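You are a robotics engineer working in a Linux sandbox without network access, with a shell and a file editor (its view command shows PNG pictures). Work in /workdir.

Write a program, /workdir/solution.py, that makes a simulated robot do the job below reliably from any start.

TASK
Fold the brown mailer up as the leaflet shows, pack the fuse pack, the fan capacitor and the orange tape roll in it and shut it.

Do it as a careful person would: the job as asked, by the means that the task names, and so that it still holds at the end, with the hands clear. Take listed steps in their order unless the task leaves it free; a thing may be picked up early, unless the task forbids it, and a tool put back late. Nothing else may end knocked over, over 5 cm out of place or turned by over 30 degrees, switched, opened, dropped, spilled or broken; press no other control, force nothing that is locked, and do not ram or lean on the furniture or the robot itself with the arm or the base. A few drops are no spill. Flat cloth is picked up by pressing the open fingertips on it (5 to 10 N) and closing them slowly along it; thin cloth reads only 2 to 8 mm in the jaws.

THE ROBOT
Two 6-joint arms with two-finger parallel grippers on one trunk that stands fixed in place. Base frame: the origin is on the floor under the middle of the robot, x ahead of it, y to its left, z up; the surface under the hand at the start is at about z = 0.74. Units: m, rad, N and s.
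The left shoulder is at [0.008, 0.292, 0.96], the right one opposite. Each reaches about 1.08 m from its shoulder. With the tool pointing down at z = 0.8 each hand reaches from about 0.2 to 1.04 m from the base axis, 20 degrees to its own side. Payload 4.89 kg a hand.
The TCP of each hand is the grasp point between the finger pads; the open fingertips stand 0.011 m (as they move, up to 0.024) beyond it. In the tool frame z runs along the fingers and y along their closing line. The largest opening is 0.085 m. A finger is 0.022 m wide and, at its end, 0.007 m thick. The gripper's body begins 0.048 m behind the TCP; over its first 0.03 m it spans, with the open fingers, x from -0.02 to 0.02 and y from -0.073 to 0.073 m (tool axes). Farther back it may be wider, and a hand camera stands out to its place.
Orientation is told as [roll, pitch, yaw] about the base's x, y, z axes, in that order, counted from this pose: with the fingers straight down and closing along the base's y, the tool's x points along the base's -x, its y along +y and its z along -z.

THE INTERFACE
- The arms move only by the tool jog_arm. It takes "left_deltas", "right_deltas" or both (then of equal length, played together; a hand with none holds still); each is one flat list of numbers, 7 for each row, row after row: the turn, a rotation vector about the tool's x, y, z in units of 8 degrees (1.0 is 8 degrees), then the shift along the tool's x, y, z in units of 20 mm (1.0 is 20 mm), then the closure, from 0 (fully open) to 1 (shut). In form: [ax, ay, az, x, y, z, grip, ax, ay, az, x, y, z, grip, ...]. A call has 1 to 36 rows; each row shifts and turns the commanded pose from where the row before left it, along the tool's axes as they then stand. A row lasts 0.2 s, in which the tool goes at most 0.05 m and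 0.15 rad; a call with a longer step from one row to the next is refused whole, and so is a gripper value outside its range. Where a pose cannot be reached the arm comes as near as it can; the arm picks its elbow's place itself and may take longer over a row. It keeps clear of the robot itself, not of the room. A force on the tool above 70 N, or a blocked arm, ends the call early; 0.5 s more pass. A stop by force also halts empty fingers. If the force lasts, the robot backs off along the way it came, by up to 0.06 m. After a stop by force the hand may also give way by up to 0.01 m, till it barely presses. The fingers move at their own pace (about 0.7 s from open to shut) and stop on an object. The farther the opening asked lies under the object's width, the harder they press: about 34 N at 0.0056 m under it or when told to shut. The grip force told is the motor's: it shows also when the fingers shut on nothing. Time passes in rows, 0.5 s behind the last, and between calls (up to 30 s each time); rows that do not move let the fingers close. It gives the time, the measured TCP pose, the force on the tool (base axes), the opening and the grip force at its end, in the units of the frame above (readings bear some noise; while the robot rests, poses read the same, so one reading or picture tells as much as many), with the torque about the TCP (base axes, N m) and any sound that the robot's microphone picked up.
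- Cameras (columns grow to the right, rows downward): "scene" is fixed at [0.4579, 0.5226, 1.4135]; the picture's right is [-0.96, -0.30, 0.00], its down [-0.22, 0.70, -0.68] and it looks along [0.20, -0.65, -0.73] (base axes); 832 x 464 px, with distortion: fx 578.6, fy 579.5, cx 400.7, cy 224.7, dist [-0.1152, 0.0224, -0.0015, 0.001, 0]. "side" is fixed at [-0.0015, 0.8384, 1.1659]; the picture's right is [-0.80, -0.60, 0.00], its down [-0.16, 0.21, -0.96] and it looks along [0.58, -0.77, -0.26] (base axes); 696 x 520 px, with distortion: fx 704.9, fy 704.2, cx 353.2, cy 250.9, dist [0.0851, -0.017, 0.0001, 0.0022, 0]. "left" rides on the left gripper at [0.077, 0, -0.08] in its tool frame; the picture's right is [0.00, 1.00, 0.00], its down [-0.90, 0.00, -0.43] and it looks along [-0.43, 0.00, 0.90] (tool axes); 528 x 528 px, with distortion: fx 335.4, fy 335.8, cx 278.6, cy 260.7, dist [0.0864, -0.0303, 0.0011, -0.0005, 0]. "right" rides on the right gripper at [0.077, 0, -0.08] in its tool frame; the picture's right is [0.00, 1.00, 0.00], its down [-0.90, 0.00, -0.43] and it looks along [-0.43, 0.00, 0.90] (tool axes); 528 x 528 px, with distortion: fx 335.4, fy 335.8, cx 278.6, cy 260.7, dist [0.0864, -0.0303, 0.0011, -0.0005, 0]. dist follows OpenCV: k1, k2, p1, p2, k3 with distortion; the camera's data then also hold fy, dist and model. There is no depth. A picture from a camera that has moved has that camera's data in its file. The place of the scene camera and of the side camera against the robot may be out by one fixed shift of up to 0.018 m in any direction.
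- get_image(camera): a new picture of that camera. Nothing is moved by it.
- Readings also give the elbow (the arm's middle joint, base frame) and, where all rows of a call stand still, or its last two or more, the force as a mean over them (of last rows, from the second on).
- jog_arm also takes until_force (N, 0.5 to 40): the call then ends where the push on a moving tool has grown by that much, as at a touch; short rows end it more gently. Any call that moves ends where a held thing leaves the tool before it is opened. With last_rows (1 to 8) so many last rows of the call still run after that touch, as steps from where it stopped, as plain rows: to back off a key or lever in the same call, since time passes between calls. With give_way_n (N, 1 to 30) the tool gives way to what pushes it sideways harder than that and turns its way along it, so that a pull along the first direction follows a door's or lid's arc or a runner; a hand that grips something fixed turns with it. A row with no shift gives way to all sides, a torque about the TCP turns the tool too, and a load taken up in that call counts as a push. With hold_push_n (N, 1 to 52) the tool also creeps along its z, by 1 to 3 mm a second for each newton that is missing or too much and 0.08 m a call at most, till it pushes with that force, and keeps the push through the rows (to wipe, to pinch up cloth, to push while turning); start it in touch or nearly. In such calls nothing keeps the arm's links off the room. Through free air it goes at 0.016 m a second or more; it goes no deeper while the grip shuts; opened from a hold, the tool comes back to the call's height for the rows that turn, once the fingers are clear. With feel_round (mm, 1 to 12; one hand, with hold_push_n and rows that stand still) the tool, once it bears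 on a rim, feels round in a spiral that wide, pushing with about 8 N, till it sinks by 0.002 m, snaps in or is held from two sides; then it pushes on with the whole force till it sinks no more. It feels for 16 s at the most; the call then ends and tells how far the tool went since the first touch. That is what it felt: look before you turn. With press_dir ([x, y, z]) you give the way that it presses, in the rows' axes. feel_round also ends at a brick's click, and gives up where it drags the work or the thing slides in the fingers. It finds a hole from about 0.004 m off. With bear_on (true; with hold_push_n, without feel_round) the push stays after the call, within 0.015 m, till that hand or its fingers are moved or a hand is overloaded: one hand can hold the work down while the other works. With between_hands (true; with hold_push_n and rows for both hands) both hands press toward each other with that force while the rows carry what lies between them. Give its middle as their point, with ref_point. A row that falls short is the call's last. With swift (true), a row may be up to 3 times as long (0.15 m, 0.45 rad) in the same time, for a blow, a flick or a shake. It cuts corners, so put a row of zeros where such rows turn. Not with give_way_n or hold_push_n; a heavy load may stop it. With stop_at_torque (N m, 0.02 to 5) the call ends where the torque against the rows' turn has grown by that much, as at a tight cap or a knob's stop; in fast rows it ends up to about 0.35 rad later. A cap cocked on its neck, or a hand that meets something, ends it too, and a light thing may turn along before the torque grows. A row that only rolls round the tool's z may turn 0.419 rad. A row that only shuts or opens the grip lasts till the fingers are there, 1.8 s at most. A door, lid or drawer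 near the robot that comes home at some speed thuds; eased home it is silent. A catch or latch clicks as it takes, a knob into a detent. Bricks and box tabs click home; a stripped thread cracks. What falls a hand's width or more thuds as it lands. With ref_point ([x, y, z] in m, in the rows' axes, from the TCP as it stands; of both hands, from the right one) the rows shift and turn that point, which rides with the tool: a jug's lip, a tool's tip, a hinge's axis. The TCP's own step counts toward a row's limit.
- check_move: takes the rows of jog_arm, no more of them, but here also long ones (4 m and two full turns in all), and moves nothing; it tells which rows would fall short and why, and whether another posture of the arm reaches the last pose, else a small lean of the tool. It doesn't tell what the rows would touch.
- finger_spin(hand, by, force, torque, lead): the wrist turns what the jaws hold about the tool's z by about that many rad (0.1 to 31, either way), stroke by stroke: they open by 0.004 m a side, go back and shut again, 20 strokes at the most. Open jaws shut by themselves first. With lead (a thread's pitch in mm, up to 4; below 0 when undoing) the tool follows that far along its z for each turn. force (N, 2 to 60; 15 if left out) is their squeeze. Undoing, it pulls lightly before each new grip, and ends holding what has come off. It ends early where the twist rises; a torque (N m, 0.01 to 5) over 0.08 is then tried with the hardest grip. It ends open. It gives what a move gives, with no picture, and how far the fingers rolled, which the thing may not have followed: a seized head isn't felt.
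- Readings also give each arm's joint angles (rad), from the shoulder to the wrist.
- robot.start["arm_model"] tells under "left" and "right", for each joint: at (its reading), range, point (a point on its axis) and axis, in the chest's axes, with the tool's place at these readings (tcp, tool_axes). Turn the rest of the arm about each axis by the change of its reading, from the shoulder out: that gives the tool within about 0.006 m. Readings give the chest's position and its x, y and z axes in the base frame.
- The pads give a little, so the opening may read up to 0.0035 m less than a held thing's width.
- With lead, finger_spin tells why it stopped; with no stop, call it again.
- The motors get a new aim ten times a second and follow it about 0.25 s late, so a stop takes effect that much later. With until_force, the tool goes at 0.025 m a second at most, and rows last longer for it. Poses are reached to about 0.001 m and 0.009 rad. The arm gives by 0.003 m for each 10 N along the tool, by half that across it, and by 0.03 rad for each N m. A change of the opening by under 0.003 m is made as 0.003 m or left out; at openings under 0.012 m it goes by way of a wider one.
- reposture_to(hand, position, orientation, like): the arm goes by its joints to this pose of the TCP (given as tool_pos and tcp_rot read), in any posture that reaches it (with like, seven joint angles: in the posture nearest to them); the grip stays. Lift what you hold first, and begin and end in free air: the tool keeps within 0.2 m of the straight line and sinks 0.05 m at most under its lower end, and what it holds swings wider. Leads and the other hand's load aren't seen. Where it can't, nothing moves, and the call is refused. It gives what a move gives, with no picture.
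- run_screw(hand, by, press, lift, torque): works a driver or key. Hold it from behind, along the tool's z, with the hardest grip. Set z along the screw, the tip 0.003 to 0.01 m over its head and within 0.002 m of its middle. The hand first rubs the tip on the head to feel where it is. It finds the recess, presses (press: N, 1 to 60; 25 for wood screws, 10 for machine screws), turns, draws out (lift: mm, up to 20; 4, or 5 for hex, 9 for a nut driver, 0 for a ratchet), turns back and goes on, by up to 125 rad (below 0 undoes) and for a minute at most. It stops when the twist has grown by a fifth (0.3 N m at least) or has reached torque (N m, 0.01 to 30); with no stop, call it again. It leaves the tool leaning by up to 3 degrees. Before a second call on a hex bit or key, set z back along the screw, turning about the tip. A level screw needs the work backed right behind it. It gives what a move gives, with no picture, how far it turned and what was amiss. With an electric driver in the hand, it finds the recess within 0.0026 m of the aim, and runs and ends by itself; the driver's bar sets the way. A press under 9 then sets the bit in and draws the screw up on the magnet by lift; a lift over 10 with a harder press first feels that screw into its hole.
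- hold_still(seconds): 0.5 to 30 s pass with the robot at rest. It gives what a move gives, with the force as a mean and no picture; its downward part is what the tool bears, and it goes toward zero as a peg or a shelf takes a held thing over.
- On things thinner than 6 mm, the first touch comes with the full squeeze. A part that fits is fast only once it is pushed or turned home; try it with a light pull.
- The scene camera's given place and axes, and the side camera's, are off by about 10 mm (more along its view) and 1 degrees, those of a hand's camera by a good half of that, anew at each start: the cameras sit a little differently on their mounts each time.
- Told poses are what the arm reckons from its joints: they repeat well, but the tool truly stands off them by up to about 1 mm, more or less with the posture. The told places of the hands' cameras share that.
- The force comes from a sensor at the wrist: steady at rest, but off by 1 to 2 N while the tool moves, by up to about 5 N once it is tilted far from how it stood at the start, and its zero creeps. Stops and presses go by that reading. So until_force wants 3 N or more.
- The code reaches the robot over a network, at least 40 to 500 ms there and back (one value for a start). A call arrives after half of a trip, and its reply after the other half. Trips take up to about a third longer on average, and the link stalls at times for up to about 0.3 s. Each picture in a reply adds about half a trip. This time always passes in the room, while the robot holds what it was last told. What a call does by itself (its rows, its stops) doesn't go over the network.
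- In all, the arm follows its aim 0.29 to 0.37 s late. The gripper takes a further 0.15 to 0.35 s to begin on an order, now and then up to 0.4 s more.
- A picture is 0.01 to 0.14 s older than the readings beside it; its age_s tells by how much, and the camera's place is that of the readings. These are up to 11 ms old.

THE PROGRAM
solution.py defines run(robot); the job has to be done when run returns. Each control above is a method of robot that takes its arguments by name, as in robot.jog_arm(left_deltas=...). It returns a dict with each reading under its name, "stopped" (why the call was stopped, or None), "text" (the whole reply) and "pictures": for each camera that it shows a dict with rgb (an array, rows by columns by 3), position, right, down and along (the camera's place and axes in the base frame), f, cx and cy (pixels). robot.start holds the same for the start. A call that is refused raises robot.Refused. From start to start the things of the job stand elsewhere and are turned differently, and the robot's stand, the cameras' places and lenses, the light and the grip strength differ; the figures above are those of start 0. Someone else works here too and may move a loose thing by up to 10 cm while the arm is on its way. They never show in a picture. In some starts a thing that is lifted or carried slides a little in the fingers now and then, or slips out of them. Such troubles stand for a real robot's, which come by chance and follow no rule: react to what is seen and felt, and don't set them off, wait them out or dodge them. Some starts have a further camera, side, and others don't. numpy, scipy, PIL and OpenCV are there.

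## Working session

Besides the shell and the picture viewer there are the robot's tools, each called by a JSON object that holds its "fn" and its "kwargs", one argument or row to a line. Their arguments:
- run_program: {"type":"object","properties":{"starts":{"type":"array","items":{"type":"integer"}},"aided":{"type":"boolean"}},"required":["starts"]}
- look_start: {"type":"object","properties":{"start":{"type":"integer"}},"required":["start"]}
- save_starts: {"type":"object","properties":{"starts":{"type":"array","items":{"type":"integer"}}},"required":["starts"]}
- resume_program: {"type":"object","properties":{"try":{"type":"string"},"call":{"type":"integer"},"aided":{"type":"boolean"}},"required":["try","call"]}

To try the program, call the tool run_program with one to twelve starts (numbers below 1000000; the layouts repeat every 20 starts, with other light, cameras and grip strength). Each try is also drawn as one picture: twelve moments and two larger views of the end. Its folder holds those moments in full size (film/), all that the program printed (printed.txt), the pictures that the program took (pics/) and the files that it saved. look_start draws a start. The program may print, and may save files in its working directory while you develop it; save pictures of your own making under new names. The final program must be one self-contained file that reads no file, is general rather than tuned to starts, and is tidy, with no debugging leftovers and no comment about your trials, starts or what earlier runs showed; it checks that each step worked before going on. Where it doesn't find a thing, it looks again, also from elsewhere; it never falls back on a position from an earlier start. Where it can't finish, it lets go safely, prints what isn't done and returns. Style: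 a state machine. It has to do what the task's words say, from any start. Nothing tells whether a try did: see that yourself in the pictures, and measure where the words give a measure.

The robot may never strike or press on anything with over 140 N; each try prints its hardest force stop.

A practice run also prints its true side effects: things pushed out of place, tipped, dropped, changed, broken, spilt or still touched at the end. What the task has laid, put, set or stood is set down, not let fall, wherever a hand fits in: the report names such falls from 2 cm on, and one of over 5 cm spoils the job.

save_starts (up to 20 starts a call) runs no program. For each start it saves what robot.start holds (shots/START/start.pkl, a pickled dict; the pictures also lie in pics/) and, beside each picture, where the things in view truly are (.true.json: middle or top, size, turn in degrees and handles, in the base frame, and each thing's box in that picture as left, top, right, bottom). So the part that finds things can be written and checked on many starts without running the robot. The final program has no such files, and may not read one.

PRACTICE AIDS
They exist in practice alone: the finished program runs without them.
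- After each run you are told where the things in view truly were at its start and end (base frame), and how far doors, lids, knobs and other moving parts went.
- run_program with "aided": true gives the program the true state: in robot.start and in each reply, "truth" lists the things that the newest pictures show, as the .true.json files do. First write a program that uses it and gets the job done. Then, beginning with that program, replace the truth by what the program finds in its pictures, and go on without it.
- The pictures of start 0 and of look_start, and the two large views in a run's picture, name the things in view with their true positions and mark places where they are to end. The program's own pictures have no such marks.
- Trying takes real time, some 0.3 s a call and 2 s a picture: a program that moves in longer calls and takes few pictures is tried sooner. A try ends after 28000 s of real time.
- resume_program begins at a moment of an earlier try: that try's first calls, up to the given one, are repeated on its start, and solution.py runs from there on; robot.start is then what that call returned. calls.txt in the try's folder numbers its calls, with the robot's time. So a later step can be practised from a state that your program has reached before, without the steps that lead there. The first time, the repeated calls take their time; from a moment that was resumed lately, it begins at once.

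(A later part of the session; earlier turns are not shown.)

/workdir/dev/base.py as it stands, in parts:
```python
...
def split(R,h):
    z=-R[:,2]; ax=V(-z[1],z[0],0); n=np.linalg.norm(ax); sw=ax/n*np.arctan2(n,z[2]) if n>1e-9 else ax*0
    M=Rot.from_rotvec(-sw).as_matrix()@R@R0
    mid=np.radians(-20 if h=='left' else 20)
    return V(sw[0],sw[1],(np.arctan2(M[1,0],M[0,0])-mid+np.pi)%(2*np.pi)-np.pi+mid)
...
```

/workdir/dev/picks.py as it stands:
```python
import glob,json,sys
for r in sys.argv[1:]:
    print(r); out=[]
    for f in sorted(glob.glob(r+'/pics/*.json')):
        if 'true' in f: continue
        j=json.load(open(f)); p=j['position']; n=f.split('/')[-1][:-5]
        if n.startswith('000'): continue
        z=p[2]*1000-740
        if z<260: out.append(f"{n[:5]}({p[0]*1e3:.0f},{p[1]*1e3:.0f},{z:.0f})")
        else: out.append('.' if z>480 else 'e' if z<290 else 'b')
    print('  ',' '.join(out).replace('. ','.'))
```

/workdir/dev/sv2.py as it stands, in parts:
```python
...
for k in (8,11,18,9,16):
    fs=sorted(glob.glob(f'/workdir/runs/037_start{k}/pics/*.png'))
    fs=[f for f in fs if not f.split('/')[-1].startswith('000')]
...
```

View /workdir/v.png

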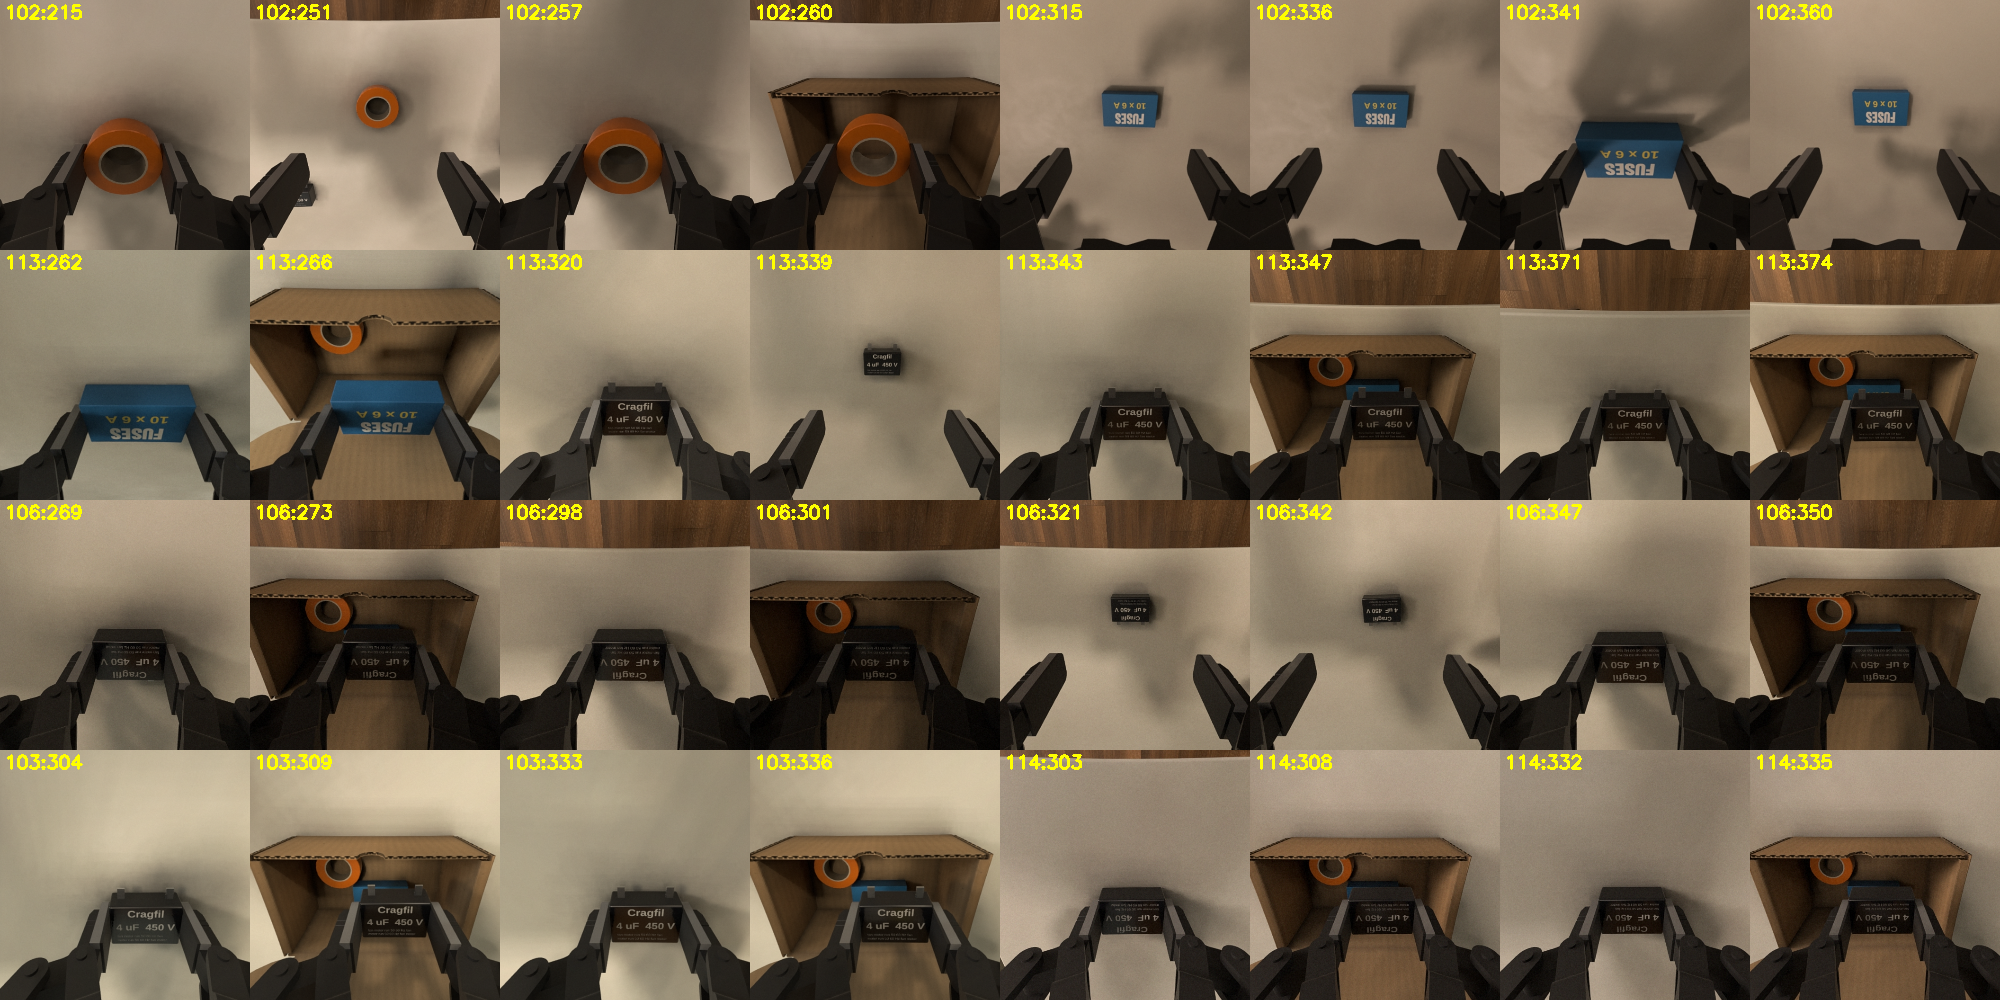

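{"fn": "run_program", "kwargs": {
  "starts": [101,104,105,107,111,112,115,118],
  "aided": false
}}

```text
start 101: the program ran to its end; ended at 792 s after 331 calls; force stops 0; side effects: none; picture: runs/056_start101/film.png
truly, at the start (base frame, m): brown mailer middle [0.628, -0.195, 0.741], turned -19.0 degrees; fuse pack middle [0.643, 0.265, 0.749], turned 113.0 degrees; brown mailer inside top [0.629, -0.191, 0.743], turned -19.0 degrees; fan capacitor middle [0.528, -0.42, 0.749], turned -110.0 degrees; orange tape roll middle [0.855, -0.376, 0.749], turned 70.0 degrees; brown mailer left lid wing middle [0.582, 0.009, 0.741], turned to 0.0 degrees (shut 90.0, open 0.0); brown mailer tuck flap middle [0.713, 0.056, 0.741], turned to -0.0 degrees (shut 90.0, open 0.0); brown mailer lid middle [0.685, -0.025, 0.741], turned to -0.0 degrees (shut 90.0, open 0.0); brown mailer left back ear middle [0.549, -0.074, 0.741], turned to 0.0 degrees (shut 90.0, open 0.0); brown mailer front wall middle [0.599, -0.281, 0.741], turned to 0.0 degrees (shut 90.0, open 0.0); brown mailer back wall middle [0.657, -0.109, 0.741], turned to -0.0 degrees (shut 90.0, open 0.0); brown mailer right front ear middle [0.708, -0.316, 0.741], turned to -0.0 degrees (shut 90.0, open 0.0); brown mailer left front ear middle [0.492, -0.243, 0.741], turned to -0.0 degrees (shut 90.0, open 0.0); brown mailer right lid wing middle [0.789, -0.06, 0.741], turned to 0.0 degrees (shut 90.0, open 0.0); brown mailer left outer wall middle [0.505, -0.154, 0.741], turned to -0.0 degrees (shut 90.0, open 0.0); brown mailer left wall top middle [0.467, -0.141, 0.741], turned to -0.0 degrees (shut 90.0, open 0.0)
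truly, at the end (base frame, m): brown mailer middle [0.56, 0.0, 0.741], turned -89.0 degrees; fuse pack middle [0.59, 0.008, 0.752], turned 91.0 degrees; brown mailer inside top [0.564, 0.0, 0.743], turned -89.0 degrees; fan capacitor middle [0.539, 0.018, 0.752], turned -89.0 degrees; orange tape roll middle [0.542, -0.047, 0.752], turned 75.0 degrees; brown mailer right wall top middle [0.561, -0.09, 0.814], turned to 91.4 degrees (shut 90.0, open 0.0); brown mailer left wall top middle [0.559, 0.091, 0.814], turned to 92.4 degrees (shut 90.0, open 0.0); brown mailer right lid wing middle [0.563, -0.081, 0.785], turned to 91.1 degrees (shut 90.0, open 0.0); brown mailer left lid wing middle [0.562, 0.082, 0.785], turned to 91.3 degrees (shut 90.0, open 0.0); brown mailer right outer wall middle [0.561, -0.093, 0.778], turned to 89.6 degrees (shut 90.0, open 0.0); brown mailer left outer wall middle [0.559, 0.094, 0.778], turned to 89.6 degrees (shut 90.0, open 0.0); brown mailer right inner wall middle [0.561, -0.086, 0.778], turned to 88.1 degrees (shut 90.0, open 0.0); brown mailer left inner wall middle [0.559, 0.087, 0.778], turned to 87.0 degrees (shut 90.0, open 0.0); brown mailer right front ear middle [0.531, -0.09, 0.777], turned to 89.5 degrees (shut 90.0, open 0.0); brown mailer left front ear middle [0.529, 0.09, 0.777], turned to 89.5 degrees (shut 90.0, open 0.0); brown mailer left back ear middle [0.589, 0.091, 0.776], turned to 89.5 degrees (shut 90.0, open 0.0)
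truly, parts that move: brown mailer left lid wing turns from 90 (shut) to 0 (open) degrees: 0 at the start, 0 to 160.6 on the way, 91.3 at the end; brown mailer tuck flap turns from 90 (shut) to 0 (open) degrees: -0 at the start, -0.9 to 117.7 on the way, 88.2 at the end; brown mailer lid turns from 90 (shut) to 0 (open) degrees: -0 at the start, -28.4 to 91.5 on the way, 91.5 at the end; brown mailer left back ear turns from 90 (shut) to 0 (open) degrees: 0 at the start, -20.9 to 166.7 on the way, 89.5 at the end; brown mailer front wall turns from 90 (shut) to 0 (open) degrees: 0 at the start, 0 to 119.6 on the way, 89.3 at the end; brown mailer back wall turns from 90 (shut) to 0 (open) degrees: -0 at the start, -0 to 153.3 on the way, 91 at the end; brown mailer right front ear turns from 90 (shut) to 0 (open) degrees: -0 at the start, -0 to 170.1 on the way, 89.5 at the end; brown mailer left front ear turns from 90 (shut) to 0 (open) degrees: -0 at the start, -0 to 168.6 on the way, 89.5 at the end
The mailer is folded, packed and shut.

start 104: the program ran to its end; ended at 700 s after 337 calls; force stops 0; side effects: none; picture: runs/056_start104/film.png
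truly, at the start (base frame, m): brown mailer middle [0.534, -0.019, 0.741], turned -142.0 degrees; fuse pack middle [0.615, 0.219, 0.749], turned 114.0 degrees; brown mailer inside top [0.536, -0.022, 0.743], turned -142.0 degrees; fan capacitor middle [0.631, -0.372, 0.749], turned 77.0 degrees; orange tape roll middle [0.58, -0.285, 0.749], turned 131.0 degrees; brown mailer left front ear middle [0.568, 0.121, 0.741], turned to -0.0 degrees (shut 90.0, open 0.0); brown mailer right lid wing middle [0.559, -0.227, 0.741], turned to 0.0 degrees (shut 90.0, open 0.0); brown mailer tuck flap middle [0.698, -0.227, 0.741], turned to -0.0 degrees (shut 90.0, open 0.0); brown mailer front wall middle [0.478, 0.052, 0.741], turned to 0.0 degrees (shut 90.0, open 0.0); brown mailer left outer wall middle [0.636, 0.061, 0.741], turned to -0.0 degrees (shut 90.0, open 0.0); brown mailer left wall top middle [0.667, 0.086, 0.741], turned to 0.0 degrees (shut 90.0, open 0.0); brown mailer lid middle [0.645, -0.16, 0.741], turned to -0.0 degrees (shut 90.0, open 0.0); brown mailer left inner wall middle [0.698, 0.111, 0.741], turned to 0.0 degrees (shut 90.0, open 0.0); brown mailer right back ear middle [0.5, -0.16, 0.741], turned to 0.0 degrees (shut 90.0, open 0.0); brown mailer left back ear middle [0.679, -0.018, 0.741], turned to 0.0 degrees (shut 90.0, open 0.0); brown mailer back wall middle [0.59, -0.09, 0.741], turned to -0.0 degrees (shut 90.0, open 0.0)
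truly, at the end (base frame, m): brown mailer middle [0.56, 0.001, 0.741], turned -90.0 degrees; fuse pack middle [0.589, 0.008, 0.752], turned 91.0 degrees; brown mailer inside top [0.564, 0.001, 0.743], turned -90.0 degrees; fan capacitor middle [0.533, 0.02, 0.752], turned 91.0 degrees; orange tape roll middle [0.541, -0.045, 0.752], turned 134.0 degrees; brown mailer left wall top middle [0.56, 0.091, 0.814], turned to 93.1 degrees (shut 90.0, open 0.0); brown mailer right wall top middle [0.56, -0.089, 0.814], turned to 91.5 degrees (shut 90.0, open 0.0); brown mailer left lid wing middle [0.562, 0.084, 0.785], turned to 89.2 degrees (shut 90.0, open 0.0); brown mailer right lid wing middle [0.562, -0.081, 0.785], turned to 89.2 degrees (shut 90.0, open 0.0); brown mailer left outer wall middle [0.56, 0.095, 0.778], turned to 89.6 degrees (shut 90.0, open 0.0); brown mailer right outer wall middle [0.56, -0.092, 0.778], turned to 89.6 degrees (shut 90.0, open 0.0); brown mailer left inner wall middle [0.56, 0.088, 0.778], turned to 86.3 degrees (shut 90.0, open 0.0); brown mailer right inner wall middle [0.56, -0.085, 0.778], turned to 87.9 degrees (shut 90.0, open 0.0); brown mailer left front ear middle [0.529, 0.091, 0.777], turned to 89.5 degrees (shut 90.0, open 0.0); brown mailer right front ear middle [0.53, -0.089, 0.777], turned to 89.5 degrees (shut 90.0, open 0.0); brown mailer left back ear middle [0.589, 0.091, 0.776], turned to 89.5 degrees (shut 90.0, open 0.0)
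truly, parts that move: brown mailer left front ear turns from 90 (shut) to 0 (open) degrees: -0 at the start, -0 to 167.1 on the way, 89.5 at the end; brown mailer right lid wing turns from 90 (shut) to 0 (open) degrees: 0 at the start, 0 to 158.1 on the way, 89.2 at the end; brown mailer tuck flap turns from 90 (shut) to 0 (open) degrees: -0 at the start, -0.9 to 117.3 on the way, 88.2 at the end; brown mailer front wall turns from 90 (shut) to 0 (open) degrees: 0 at the start, 0 to 119.7 on the way, 89.3 at the end; brown mailer left outer wall turns from 90 (shut) to 0 (open) degrees: -0 at the start, -2.7 to 90.5 on the way, 89.6 at the end; brown mailer left wall top turns from 90 (shut) to 0 (open) degrees: 0 at the start, 0 to 98.6 on the way, 93.1 at the end; brown mailer lid turns from 90 (shut) to 0 (open) degrees: -0 at the start, -36.9 to 91.5 on the way, 91.5 at the end; brown mailer left inner wall turns from 90 (shut) to 0 (open) degrees: 0 at the start, 0 to 110.2 on the way, 86.3 at the end
The mailer is folded, packed and shut.

start 105: the program ran to its end; ended at 685 s after 311 calls; force stops 0; side effects: none; picture: runs/056_start105/film.png
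truly, at the start (base frame, m): brown mailer middle [0.474, 0.061, 0.741], turned -92.0 degrees; fuse pack middle [0.597, 0.295, 0.749], turned 84.0 degrees; brown mailer inside top [0.478, 0.061, 0.743], turned -92.0 degrees; fan capacitor middle [0.618, -0.315, 0.749], turned -41.0 degrees; orange tape roll middle [0.483, -0.382, 0.749], turned 74.0 degrees; brown mailer left lid wing middle [0.655, 0.165, 0.741], turned to 0.0 degrees (shut 90.0, open 0.0); brown mailer left back ear middle [0.566, 0.172, 0.741], turned to 0.0 degrees (shut 90.0, open 0.0); brown mailer lid middle [0.653, 0.056, 0.741], turned to -0.0 degrees (shut 90.0, open 0.0); brown mailer tuck flap middle [0.738, 0.054, 0.741], turned to -0.0 degrees (shut 90.0, open 0.0); mailer leaflet middle [0.963, 0.138, 0.873], turned -82.0 degrees; brown mailer back wall middle [0.564, 0.058, 0.741], turned to -0.0 degrees (shut 90.0, open 0.0); brown mailer left wall top middle [0.478, 0.231, 0.741], turned to 0.0 degrees (shut 90.0, open 0.0); brown mailer left outer wall middle [0.477, 0.191, 0.741], turned to -0.0 degrees (shut 90.0, open 0.0); brown mailer left inner wall middle [0.479, 0.27, 0.741], turned to 0.0 degrees (shut 90.0, open 0.0); brown mailer right inner wall middle [0.468, -0.148, 0.741], turned to 0.0 degrees (shut 90.0, open 0.0); brown mailer right lid wing middle [0.65, -0.053, 0.741], turned to 0.0 degrees (shut 90.0, open 0.0)
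truly, at the end (base frame, m): brown mailer middle [0.559, 0.0, 0.741], turned -90.0 degrees; fuse pack middle [0.584, 0.007, 0.752], turned 90.0 degrees; brown mailer inside top [0.563, 0.0, 0.743], turned -90.0 degrees; fan capacitor middle [0.544, 0.018, 0.757], turned -90.0 degrees; orange tape roll middle [0.54, -0.044, 0.752], turned 74.0 degrees; brown mailer left wall top middle [0.559, 0.09, 0.814], turned to 92.5 degrees (shut 90.0, open 0.0); brown mailer right wall top middle [0.56, -0.09, 0.814], turned to 91.4 degrees (shut 90.0, open 0.0); brown mailer left lid wing middle [0.561, 0.082, 0.786], turned to 91.0 degrees (shut 90.0, open 0.0); brown mailer right lid wing middle [0.562, -0.081, 0.786], turned to 92.0 degrees (shut 90.0, open 0.0); brown mailer left outer wall middle [0.559, 0.094, 0.778], turned to 89.6 degrees (shut 90.0, open 0.0); brown mailer right outer wall middle [0.56, -0.093, 0.778], turned to 89.6 degrees (shut 90.0, open 0.0); brown mailer left inner wall middle [0.559, 0.086, 0.778], turned to 86.9 degrees (shut 90.0, open 0.0); brown mailer right inner wall middle [0.56, -0.086, 0.778], turned to 88.1 degrees (shut 90.0, open 0.0); brown mailer left front ear middle [0.529, 0.09, 0.777], turned to 89.5 degrees (shut 90.0, open 0.0); brown mailer right front ear middle [0.529, -0.09, 0.777], turned to 89.5 degrees (shut 90.0, open 0.0); brown mailer left back ear middle [0.588, 0.09, 0.776], turned to 89.5 degrees (shut 90.0, open 0.0)
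truly, parts that move: brown mailer left lid wing turns from 90 (shut) to 0 (open) degrees: 0 at the start, 0 to 161 on the way, 91 at the end; brown mailer left back ear turns from 90 (shut) to 0 (open) degrees: 0 at the start, -18.7 to 168.1 on the way, 89.5 at the end; brown mailer lid turns from 90 (shut) to 0 (open) degrees: -0 at the start, -26.8 to 91.1 on the way, 91.1 at the end; brown mailer tuck flap turns from 90 (shut) to 0 (open) degrees: -0 at the start, -1 to 116 on the way, 88.6 at the end; brown mailer back wall turns from 90 (shut) to 0 (open) degrees: -0 at the start, -0 to 152.3 on the way, 91 at the end; brown mailer left wall top turns from 90 (shut) to 0 (open) degrees: 0 at the start, 0 to 99.1 on the way, 92.5 at the end; brown mailer left outer wall turns from 90 (shut) to 0 (open) degrees: -0 at the start, -2.6 to 90.5 on the way, 89.6 at the end; brown mailer left inner wall turns from 90 (shut) to 0 (open) degrees: 0 at the start, 0 to 109.2 on the way, 86.9 at the end
The mailer is folded, packed and shut.

start 107: the program ran to its end; ended at 766 s after 314 calls; force stops 0; side effects: none; picture: runs/056_start107/film.png
truly, at the start (base frame, m): brown mailer middle [0.567, 0.072, 0.741], turned -41.0 degrees; fuse pack middle [0.734, 0.418, 0.749], turned 128.0 degrees; brown mailer inside top [0.57, 0.075, 0.743], turned -41.0 degrees; fan capacitor middle [0.477, -0.177, 0.749], turned -2.0 degrees; orange tape roll middle [0.724, -0.236, 0.749], turned 60.0 degrees; brown mailer left lid wing middle [0.601, 0.279, 0.741], turned to 0.0 degrees (shut 90.0, open 0.0); brown mailer left back ear middle [0.538, 0.214, 0.741], turned to 0.0 degrees (shut 90.0, open 0.0); brown mailer lid middle [0.684, 0.209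, 0.741], turned to -0.0 degrees (shut 90.0, open 0.0); brown mailer left outer wall middle [0.468, 0.157, 0.741], turned to -0.0 degrees (shut 90.0, open 0.0); brown mailer back wall middle [0.626, 0.141, 0.741], turned to -0.0 degrees (shut 90.0, open 0.0); brown mailer left wall top middle [0.438, 0.183, 0.741], turned to 0.0 degrees (shut 90.0, open 0.0); brown mailer left inner wall middle [0.408, 0.208, 0.741], turned to 0.0 degrees (shut 90.0, open 0.0); brown mailer tuck flap middle [0.739, 0.273, 0.741], turned to -0.0 degrees (shut 90.0, open 0.0); brown mailer left front ear middle [0.423, 0.079, 0.741], turned to -0.0 degrees (shut 90.0, open 0.0); brown mailer right lid wing middle [0.766, 0.137, 0.741], turned to 0.0 degrees (shut 90.0, open 0.0); brown mailer right front ear middle [0.596, -0.069, 0.741], turned to -0.0 degrees (shut 90.0, open 0.0)
truly, at the end (base frame, m): brown mailer middle [0.561, -0.001, 0.741], turned -89.0 degrees; fuse pack middle [0.586, 0.007, 0.752], turned 90.0 degrees; brown mailer inside top [0.565, -0.001, 0.743], turned -89.0 degrees; fan capacitor middle [0.542, 0.018, 0.752], turned -90.0 degrees; orange tape roll middle [0.543, -0.045, 0.752], turned 59.0 degrees; brown mailer right wall top middle [0.562, -0.091, 0.814], turned to 91.0 degrees (shut 90.0, open 0.0); brown mailer left wall top middle [0.56, 0.09, 0.814], turned to 92.8 degrees (shut 90.0, open 0.0); brown mailer right lid wing middle [0.564, -0.083, 0.785], turned to 89.2 degrees (shut 90.0, open 0.0); brown mailer right outer wall middle [0.562, -0.094, 0.778], turned to 89.6 degrees (shut 90.0, open 0.0); brown mailer left lid wing middle [0.562, 0.082, 0.785], turned to 89.2 degrees (shut 90.0, open 0.0); brown mailer right inner wall middle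 [0.562, -0.087, 0.778], turned to 88.4 degrees (shut 90.0, open 0.0); brown mailer right front ear middle [0.531, -0.091, 0.777], turned to 89.5 degrees (shut 90.0, open 0.0); brown mailer left outer wall middle [0.56, 0.093, 0.778], turned to 89.6 degrees (shut 90.0, open 0.0); brown mailer left inner wall middle [0.56, 0.086, 0.778], turned to 86.6 degrees (shut 90.0, open 0.0); brown mailer right back ear middle [0.591, -0.09, 0.776], turned to 89.5 degrees (shut 90.0, open 0.0); brown mailer left front ear middle [0.53, 0.089, 0.777], turned to 89.6 degrees (shut 90.0, open 0.0)
truly, parts that move: brown mailer left lid wing turns from 90 (shut) to 0 (open) degrees: 0 at the start, 0 to 155.9 on the way, 89.2 at the end; brown mailer left back ear turns from 90 (shut) to 0 (open) degrees: 0 at the start, -68.1 to 167.8 on the way, 89.7 at the end; brown mailer lid turns from 90 (shut) to 0 (open) degrees: -0 at the start, -38.1 to 91.4 on the way, 91.4 at the end; brown mailer left outer wall turns from 90 (shut) to 0 (open) degrees: -0 at the start, -2.5 to 90.5 on the way, 89.6 at the end; brown mailer back wall turns from 90 (shut) to 0 (open) degrees: -0 at the start, -0 to 159.8 on the way, 91 at the end; brown mailer left wall top turns from 90 (shut) to 0 (open) degrees: 0 at the start, 0 to 98.7 on the way, 92.8 at the end; brown mailer left inner wall turns from 90 (shut) to 0 (open) degrees: 0 at the start, 0 to 107.1 on the way, 86.6 at the end; brown mailer tuck flap turns from 90 (shut) to 0 (open) degrees: -0 at the start, -0.9 to 115.6 on the way, 88.3 at the end
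The mailer is folded, packed and shut.

start 111: the program ran to its end; ended at 771 s after 318 calls; force stops 0; side effects: none; picture: runs/056_start111/film.png
truly, at the start (base frame, m): brown mailer middle [0.649, 0.153, 0.741], turned 146.0 degrees; fuse pack middle [0.709, 0.355, 0.749], turned 87.0 degrees; brown mailer inside top [0.647, 0.15, 0.743], turned 146.0 degrees; fan capacitor middle [0.631, -0.259, 0.749], turned -57.0 degrees; orange tape roll middle [0.712, -0.324, 0.749], turned 170.0 degrees; brown mailer right front ear middle [0.604, 0.29, 0.741], turned to -0.0 degrees (shut 90.0, open 0.0); brown mailer front wall middle [0.7, 0.228, 0.741], turned to -0.0 degrees (shut 90.0, open 0.0); brown mailer right outer wall middle [0.541, 0.225, 0.741], turned to -0.0 degrees (shut 90.0, open 0.0); brown mailer right wall top middle [0.508, 0.247, 0.741], turned to 0.0 degrees (shut 90.0, open 0.0); brown mailer right inner wall middle [0.476, 0.269, 0.741], turned to 0.0 degrees (shut 90.0, open 0.0); brown mailer left front ear middle [0.794, 0.164, 0.741], turned to -0.0 degrees (shut 90.0, open 0.0); brown mailer right back ear middle [0.505, 0.142, 0.741], turned to 0.0 degrees (shut 90.0, open 0.0); brown mailer back wall middle [0.599, 0.078, 0.741], turned to -0.0 degrees (shut 90.0, open 0.0); brown mailer left outer wall middle [0.757, 0.081, 0.741], turned to -0.0 degrees (shut 90.0, open 0.0); brown mailer left lid wing middle [0.641, -0.056, 0.741], turned to 0.0 degrees (shut 90.0, open 0.0); brown mailer tuck flap middle [0.502, -0.067, 0.741], turned to -0.0 degrees (shut 90.0, open 0.0)
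truly, at the end (base frame, m): brown mailer middle [0.56, 0.0, 0.741], turned -90.0 degrees; fuse pack middle [0.589, 0.006, 0.752], turned 90.0 degrees; brown mailer inside top [0.564, 0.0, 0.743], turned -90.0 degrees; fan capacitor middle [0.542, 0.018, 0.752], turned -90.0 degrees; orange tape roll middle [0.541, -0.047, 0.752], turned 164.0 degrees; brown mailer right wall top middle [0.56, -0.091, 0.814], turned to 91.7 degrees (shut 90.0, open 0.0); brown mailer left wall top middle [0.56, 0.09, 0.814], turned to 93.0 degrees (shut 90.0, open 0.0); brown mailer right lid wing middle [0.562, -0.083, 0.785], turned to 89.6 degrees (shut 90.0, open 0.0); brown mailer left lid wing middle [0.562, 0.082, 0.785], turned to 89.2 degrees (shut 90.0, open 0.0); brown mailer right outer wall middle [0.56, -0.094, 0.778], turned to 89.6 degrees (shut 90.0, open 0.0); brown mailer left outer wall middle [0.56, 0.093, 0.778], turned to 89.6 degrees (shut 90.0, open 0.0); brown mailer right inner wall middle [0.56, -0.087, 0.778], turned to 87.7 degrees (shut 90.0, open 0.0); brown mailer left inner wall middle [0.56, 0.086, 0.778], turned to 86.5 degrees (shut 90.0, open 0.0); brown mailer right front ear middle [0.53, -0.091, 0.777], turned to 89.5 degrees (shut 90.0, open 0.0); brown mailer left front ear middle [0.53, 0.09, 0.777], turned to 89.6 degrees (shut 90.0, open 0.0); brown mailer right back ear middle [0.589, -0.091, 0.776], turned to 89.5 degrees (shut 90.0, open 0.0)
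truly, parts that move: brown mailer right front ear turns from 90 (shut) to 0 (open) degrees: -0 at the start, -0 to 169 on the way, 89.5 at the end; brown mailer front wall turns from 90 (shut) to 0 (open) degrees: -0 at the start, -0.1 to 119.2 on the way, 89.3 at the end; brown mailer right outer wall turns from 90 (shut) to 0 (open) degrees: -0 at the start, -0 to 90.5 on the way, 89.6 at the end; brown mailer right wall top turns from 90 (shut) to 0 (open) degrees: 0 at the start, 0 to 98.9 on the way, 91.7 at the end; brown mailer right inner wall turns from 90 (shut) to 0 (open) degrees: 0 at the start, 0 to 108.7 on the way, 87.7 at the end; brown mailer left front ear turns from 90 (shut) to 0 (open) degrees: -0 at the start, -0 to 168.4 on the way, 89.6 at the end; brown mailer right back ear turns from 90 (shut) to 0 (open) degrees: 0 at the start, -70.3 to 159.5 on the way, 89.5 at the end; brown mailer back wall turns from 90 (shut) to 0 (open) degrees: -0 at the start, -0 to 160.4 on the way, 91 at the end
The mailer is folded, packed and shut.

start 112: the program ran to its end; ended at 775 s after 321 calls; force stops 0; side effects: none; picture: runs/056_start112/film.png
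truly, at the start (base frame, m): brown mailer middle [0.706, -0.09, 0.741], turned -67.0 degrees; fuse pack middle [0.8, 0.231, 0.749], turned -6.0 degrees; brown mailer inside top [0.71, -0.088, 0.743], turned -67.0 degrees; fan capacitor middle [0.904, -0.214, 0.749], turned 121.0 degrees; orange tape roll middle [0.65, -0.346, 0.749], turned -28.0 degrees; brown mailer left inner wall middle [0.624, 0.103, 0.741], turned to 0.0 degrees (shut 90.0, open 0.0); brown mailer left wall top middle [0.64, 0.067, 0.741], turned to 0.0 degrees (shut 90.0, open 0.0); brown mailer left outer wall middle [0.655, 0.03, 0.741], turned to -0.0 degrees (shut 90.0, open 0.0); brown mailer left back ear middle [0.743, 0.05, 0.741], turned to 0.0 degrees (shut 90.0, open 0.0); brown mailer left front ear middle [0.579, -0.02, 0.741], turned to -0.0 degrees (shut 90.0, open 0.0); brown mailer right front ear middle [0.669, -0.23, 0.741], turned to -0.0 degrees (shut 90.0, open 0.0); brown mailer left lid wing middle [0.828, 0.08, 0.741], turned to 0.0 degrees (shut 90.0, open 0.0); brown mailer right inner wall middle [0.788, -0.282, 0.741], turned to 0.0 degrees (shut 90.0, open 0.0); brown mailer front wall middle [0.623, -0.125, 0.741], turned to -0.0 degrees (shut 90.0, open 0.0); brown mailer right wall top middle [0.772, -0.246, 0.741], turned to 0.0 degrees (shut 90.0, open 0.0); brown mailer right outer wall middle [0.757, -0.209, 0.741], turned to -0.0 degrees (shut 90.0, open 0.0)
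truly, at the end (base frame, m): brown mailer middle [0.633, -0.001, 0.741], turned -90.0 degrees; fuse pack middle [0.66, 0.006, 0.752], turned -90.0 degrees; brown mailer inside top [0.637, -0.001, 0.743], turned -90.0 degrees; fan capacitor middle [0.607, 0.018, 0.752], turned 90.0 degrees; orange tape roll middle [0.616, -0.049, 0.752], turned -24.0 degrees; brown mailer right wall top middle [0.633, -0.091, 0.814], turned to 91.3 degrees (shut 90.0, open 0.0); brown mailer left wall top middle [0.633, 0.089, 0.814], turned to 92.4 degrees (shut 90.0, open 0.0); brown mailer right lid wing middle [0.635, -0.083, 0.786], turned to 89.7 degrees (shut 90.0, open 0.0); brown mailer right outer wall middle [0.633, -0.095, 0.778], turned to 89.6 degrees (shut 90.0, open 0.0); brown mailer left lid wing middle [0.635, 0.081, 0.786], turned to 89.2 degrees (shut 90.0, open 0.0); brown mailer right inner wall middle [0.633, -0.087, 0.778], turned to 88.1 degrees (shut 90.0, open 0.0); brown mailer right front ear middle [0.603, -0.091, 0.777], turned to 89.7 degrees (shut 90.0, open 0.0); brown mailer left outer wall middle [0.633, 0.093, 0.778], turned to 89.6 degrees (shut 90.0, open 0.0); brown mailer right back ear middle [0.662, -0.091, 0.776], turned to 89.5 degrees (shut 90.0, open 0.0); brown mailer left inner wall middle [0.633, 0.085, 0.778], turned to 87.0 degrees (shut 90.0, open 0.0); brown mailer left front ear middle [0.603, 0.089, 0.777], turned to 89.5 degrees (shut 90.0, open 0.0)
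truly, parts that move: brown mailer left inner wall turns from 90 (shut) to 0 (open) degrees: 0 at the start, 0 to 109.9 on the way, 87 at the end; brown mailer left wall top turns from 90 (shut) to 0 (open) degrees: 0 at the start, 0 to 99.1 on the way, 92.4 at the end; brown mailer left outer wall turns from 90 (shut) to 0 (open) degrees: -0 at the start, -3 to 90.5 on the way, 89.6 at the end; brown mailer left back ear turns from 90 (shut) to 0 (open) degrees: 0 at the start, -63 to 169.2 on the way, 89.5 at the end; brown mailer left front ear turns from 90 (shut) to 0 (open) degrees: -0 at the start, -0 to 168.8 on the way, 89.5 at the end; brown mailer right front ear turns from 90 (shut) to 0 (open) degrees: -0 at the start, -0 to 168.8 on the way, 89.7 at the end; brown mailer left lid wing turns from 90 (shut) to 0 (open) degrees: 0 at the start, 0 to 156.9 on the way, 89.2 at the end; brown mailer right inner wall turns from 90 (shut) to 0 (open) degrees: 0 at the start, 0 to 109.5 on the way, 88.1 at the end
The mailer is folded, packed and shut.

start 115: the program ran to its end; ended at 729 s after 310 calls; force stops 0; side effects: none; picture: runs/056_start115/film.png
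truly, at the start (base frame, m): brown mailer middle [0.693, -0.033, 0.741], turned -108.0 degrees; fuse pack middle [0.681, 0.381, 0.749], turned 59.0 degrees; brown mailer inside top [0.697, -0.035, 0.743], turned -108.0 degrees; fan capacitor middle [0.719, -0.337, 0.749], turned 44.0 degrees; orange tape roll middle [0.914, -0.267, 0.749], turned 26.0 degrees; brown mailer left front ear middle [0.645, 0.103, 0.741], turned to -0.0 degrees (shut 90.0, open 0.0); brown mailer left inner wall middle [0.76, 0.165, 0.741], turned to 0.0 degrees (shut 90.0, open 0.0); brown mailer left wall top middle [0.747, 0.128, 0.741], turned to 0.0 degrees (shut 90.0, open 0.0); brown mailer left outer wall middle [0.735, 0.09, 0.741], turned to -0.0 degrees (shut 90.0, open 0.0); brown mailer right inner wall middle [0.627, -0.232, 0.741], turned to 0.0 degrees (shut 90.0, open 0.0); brown mailer right wall top middle [0.64, -0.194, 0.741], turned to 0.0 degrees (shut 90.0, open 0.0); brown mailer front wall middle [0.608, -0.005, 0.741], turned to -0.0 degrees (shut 90.0, open 0.0); brown mailer right outer wall middle [0.652, -0.157, 0.741], turned to -0.0 degrees (shut 90.0, open 0.0); brown mailer right back ear middle [0.742, -0.17, 0.741], turned to 0.0 degrees (shut 90.0, open 0.0); brown mailer right lid wing middle [0.829, -0.193, 0.741], turned to 0.0 degrees (shut 90.0, open 0.0); brown mailer left back ear middle [0.814, 0.047, 0.741], turned to 0.0 degrees (shut 90.0, open 0.0)
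truly, at the end (base frame, m): brown mailer middle [0.635, -0.001, 0.741], turned -90.0 degrees; fuse pack middle [0.661, 0.004, 0.752], turned 90.0 degrees; brown mailer inside top [0.639, -0.001, 0.743], turned -90.0 degrees; fan capacitor middle [0.609, 0.017, 0.752], turned 90.0 degrees; orange tape roll middle [0.615, -0.05, 0.752], turned 22.0 degrees; brown mailer left wall top middle [0.634, 0.089, 0.814], turned to 92.9 degrees (shut 90.0, open 0.0); brown mailer right wall top middle [0.635, -0.091, 0.814], turned to 90.7 degrees (shut 90.0, open 0.0); brown mailer left lid wing middle [0.636, 0.082, 0.786], turned to 89.2 degrees (shut 90.0, open 0.0); brown mailer right lid wing middle [0.637, -0.083, 0.786], turned to 89.2 degrees (shut 90.0, open 0.0); brown mailer left outer wall middle [0.634, 0.093, 0.778], turned to 89.6 degrees (shut 90.0, open 0.0); brown mailer right outer wall middle [0.635, -0.094, 0.778], turned to 89.6 degrees (shut 90.0, open 0.0); brown mailer right inner wall middle [0.635, -0.087, 0.778], turned to 88.7 degrees (shut 90.0, open 0.0); brown mailer left inner wall middle [0.634, 0.086, 0.778], turned to 86.5 degrees (shut 90.0, open 0.0); brown mailer left front ear middle [0.604, 0.089, 0.777], turned to 89.5 degrees (shut 90.0, open 0.0); brown mailer right front ear middle [0.604, -0.091, 0.777], turned to 89.6 degrees (shut 90.0, open 0.0); brown mailer left back ear middle [0.664, 0.089, 0.776], turned to 89.5 degrees (shut 90.0, open 0.0)
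truly, parts that move: brown mailer left front ear turns from 90 (shut) to 0 (open) degrees: -0 at the start, -0 to 168.4 on the way, 89.5 at the end; brown mailer left inner wall turns from 90 (shut) to 0 (open) degrees: 0 at the start, 0 to 108.9 on the way, 86.5 at the end; brown mailer left wall top turns from 90 (shut) to 0 (open) degrees: 0 at the start, 0 to 99.1 on the way, 92.9 at the end; brown mailer left outer wall turns from 90 (shut) to 0 (open) degrees: -0 at the start, -2.7 to 90.5 on the way, 89.6 at the end; brown mailer right inner wall turns from 90 (shut) to 0 (open) degrees: 0 at the start, 0 to 109.8 on the way, 88.7 at the end; brown mailer right wall top turns from 90 (shut) to 0 (open) degrees: 0 at the start, 0 to 98.2 on the way, 90.7 at the end; brown mailer front wall turns from 90 (shut) to 0 (open) degrees: -0 at the start, -0.2 to 120.1 on the way, 89.3 at the end; brown mailer right outer wall turns from 90 (shut) to 0 (open) degrees: -0 at the start, -0 to 90.5 on the way, 89.6 at the end
The mailer is folded, packed and shut.

start 118: the program ran to its end; ended at 727 s after 340 calls; force stops 0; side effects: none; picture: runs/056_start118/film.png
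truly, at the start (base frame, m): brown mailer middle [0.659, -0.071, 0.741], turned 126.0 degrees; fuse pack middle [0.773, 0.174, 0.749], turned 15.0 degrees; brown mailer inside top [0.655, -0.074, 0.743], turned 126.0 degrees; fan capacitor middle [0.501, -0.383, 0.749], turned 47.0 degrees; orange tape roll middle [0.558, -0.495, 0.749], turned 76.0 degrees; brown mailer right wall top middle [0.558, 0.066, 0.741], turned to 0.0 degrees (shut 90.0, open 0.0); brown mailer right outer wall middle [0.582, 0.034, 0.741], turned to -0.0 degrees (shut 90.0, open 0.0); brown mailer right inner wall middle [0.535, 0.097, 0.741], turned to 0.0 degrees (shut 90.0, open 0.0); brown mailer left lid wing middle [0.579, -0.265, 0.741], turned to 0.0 degrees (shut 90.0, open 0.0); brown mailer right back ear middle [0.519, -0.032, 0.741], turned to 0.0 degrees (shut 90.0, open 0.0); brown mailer right front ear middle [0.663, 0.073, 0.741], turned to -0.0 degrees (shut 90.0, open 0.0); brown mailer tuck flap middle [0.445, -0.228, 0.741], turned to -0.0 degrees (shut 90.0, open 0.0); brown mailer lid middle [0.514, -0.177, 0.741], turned to -0.0 degrees (shut 90.0, open 0.0); brown mailer right lid wing middle [0.45, -0.089, 0.741], turned to 0.0 degrees (shut 90.0, open 0.0); brown mailer back wall middle [0.586, -0.125, 0.741], turned to -0.0 degrees (shut 90.0, open 0.0); brown mailer left back ear middle [0.654, -0.216, 0.741], turned to 0.0 degrees (shut 90.0, open 0.0)
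truly, at the end (base frame, m): brown mailer middle [0.56, 0.0, 0.741], turned -90.0 degrees; fuse pack middle [0.586, 0.007, 0.752], turned 91.0 degrees; brown mailer inside top [0.564, 0.0, 0.743], turned -90.0 degrees; fan capacitor middle [0.534, 0.018, 0.752], turned 91.0 degrees; orange tape roll middle [0.54, -0.047, 0.752], turned 74.0 degrees; brown mailer left wall top middle [0.56, 0.09, 0.814], turned to 92.8 degrees (shut 90.0, open 0.0); brown mailer right wall top middle [0.56, -0.09, 0.814], turned to 91.7 degrees (shut 90.0, open 0.0); brown mailer left lid wing middle [0.562, 0.082, 0.786], turned to 90.5 degrees (shut 90.0, open 0.0); brown mailer right lid wing middle [0.562, -0.081, 0.786], turned to 91.1 degrees (shut 90.0, open 0.0); brown mailer left outer wall middle [0.56, 0.094, 0.778], turned to 89.6 degrees (shut 90.0, open 0.0); brown mailer right outer wall middle [0.56, -0.094, 0.778], turned to 89.6 degrees (shut 90.0, open 0.0); brown mailer left inner wall middle [0.56, 0.086, 0.778], turned to 86.7 degrees (shut 90.0, open 0.0); brown mailer right inner wall middle [0.56, -0.086, 0.778], turned to 87.7 degrees (shut 90.0, open 0.0); brown mailer left front ear middle [0.529, 0.09, 0.777], turned to 89.5 degrees (shut 90.0, open 0.0); brown mailer right front ear middle [0.53, -0.09, 0.777], turned to 89.5 degrees (shut 90.0, open 0.0); brown mailer left back ear middle [0.589, 0.09, 0.776], turned to 89.7 degrees (shut 90.0, open 0.0)
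truly, parts that move: brown mailer right wall top turns from 90 (shut) to 0 (open) degrees: 0 at the start, 0 to 94.5 on the way, 91.7 at the end; brown mailer right outer wall turns from 90 (shut) to 0 (open) degrees: -0 at the start, -0 to 90.5 on the way, 89.6 at the end; brown mailer right inner wall turns from 90 (shut) to 0 (open) degrees: 0 at the start, 0 to 109.8 on the way, 87.7 at the end; brown mailer left lid wing turns from 90 (shut) to 0 (open) degrees: 0 at the start, 0 to 160.8 on the way, 90.5 at the end; brown mailer right back ear turns from 90 (shut) to 0 (open) degrees: 0 at the start, -44.6 to 156.3 on the way, 89.5 at the end; brown mailer right front ear turns from 90 (shut) to 0 (open) degrees: -0 at the start, -0 to 169.2 on the way, 89.5 at the end; brown mailer tuck flap turns from 90 (shut) to 0 (open) degrees: -0 at the start, -1 to 116 on the way, 88.8 at the end; brown mailer lid turns from 90 (shut) to 0 (open) degrees: -0 at the start, -27.7 to 90.9 on the way, 90.9 at the end
The mailer is folded, packed and shut.
```

```bash
cd /workdir; cmp solution.py runs/056_start118/solution.py && cmp solution.py runs/055_start102/solution.py && echo same; python3 dev/picks.py runs/056_start*; python3 - <<'E'
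import glob,cv2,json,numpy as np
ims=[]
for r in sorted(glob.glob('runs/056_start*')):
    for f in sorted(glob.glob(r+'/pics/*.png'))[-2:]:
        im=cv2.imread(f); h=im.shape[0]; im=cv2.resize(im[:int(h*.75)],(360,270))
        cv2.putText(im,r[-3:]+' '+f.split('/')[-1][:-4],(5,22),0,0.7,(0,255,255),2); ims.append(im)
f=sorted(glob.glob('runs/056_start105/pics/*.png'))[-5]
im=cv2.imread(f); h=im.shape[0]; im=cv2.resize(im[int(h*.2):int(h*.62),int(h*.24):int(h*.8)],(360,270)); cv2.putText(im,'105 packed',(5,22),0,0.7,(0,255,255),2)
ims+=[im]+[0*im]*3
cv2.imwrite('v.png',np.vstack([np.hstack(ims[i:i+4]) for i in range(0,20,4)]))
E
```

```text
same
runs/056_start101
   ........025_r(452,-388,206) 038_r(778,-372,204) 053_l(608,332,205) ................b b b b b e e b ....244_r(772,-400,206) 250_r(775,-401,106) 254_r(465,-16,202) b ....280_l(613,330,205) 285_l(588,330,81) 288_l(460,8,176) b ....310_r(456,-483,206) 314_r(456,-480,107) 318_r(464,20,203) b b b b b
runs/056_start104
   ........024_r(567,-357,206) ....043_r(481,-360,206) 056_r(506,-288,206) 071_l(584,292,204) ............b b b b b e e b ....250_r(609,-367,205) 256_r(609,-368,106) 259_r(466,-15,203) b ....285_l(614,332,204) 290_l(589,332,81) 293_l(460,6,177) b ....315_r(482,-481,206) 319_r(480,-483,106) 323_r(464,19,202) b b b b b
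runs/056_start105
   ........025_r(403,-391,206) 040_r(563,-378,205) 053_l(593,207,205) ........b b b b b e e b ....225_r(357,-406,207) 230_r(357,-406,106) 234_r(465,-17,203) b ....259_l(612,338,206) 265_l(589,338,83) 268_l(460,6,177) b ....289_r(603,-336,206) 294_r(605,-336,106) 297_r(463,20,203) b b b b b
runs/056_start107
   ........025_r(642,-241,206) 040_r(473,-259,206) ............b b b b b e e b ....225_r(688,-277,206) 230_r(687,-276,107) 234_r(466,-15,204) b ....259_l(676,371,206) 265_l(657,357,82) 269_l(460,7,178) b ....290_r(616,-362,207) 296_r(615,-362,108) 299_r(464,18,204) b b b b b
runs/056_start111
   ........025_r(568,-301,205) ....................b b b b b e e b ....232_r(691,-397,204) 237_r(636,-322,106) 241_r(466,-16,203) b ....266_l(632,357,205) 272_l(606,363,81) 275_l(461,8,176) b ....296_r(604,-428,205) 301_r(604,-429,106) 305_r(466,20,202) b b b b b
runs/056_start112
   ........025_r(578,-346,206) 039_l(728,238,205) 054_r(842,-249,206) ............b b b b b e e b ....235_r(683,-417,206) 239_r(683,-417,106) 242_r(540,-16,202) b ....268_l(771,276,206) 274_l(748,278,82) 278_l(534,8,176) b ....299_r(779,-486,206) 304_r(778,-488,106) 308_r(537,17,202) b b b b b
runs/056_start115
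   ........025_l(639,320,206) 040_r(661,-286,206) ............b b b b b e e b ....225_r(838,-269,206) 229_r(837,-268,106) 234_r(538,-16,202) b ....259_l(681,404,205) 265_l(657,406,82) 268_l(535,6,177) b ....289_r(689,-340,206) 294_r(690,-338,107) 297_r(538,18,204) b b b b b
runs/056_start118
   ........025_r(447,-328,206) 039_l(698,151,205) ........................b b b b b e e b ....252_r(482,-496,205) 258_r(480,-496,106) 262_r(463,-15,202) b ....288_l(696,271,205) 293_l(672,272,81) 297_l(459,7,177) b ....318_r(593,-456,206) 323_r(595,-456,107) 327_r(462,20,203) b b b b b
```

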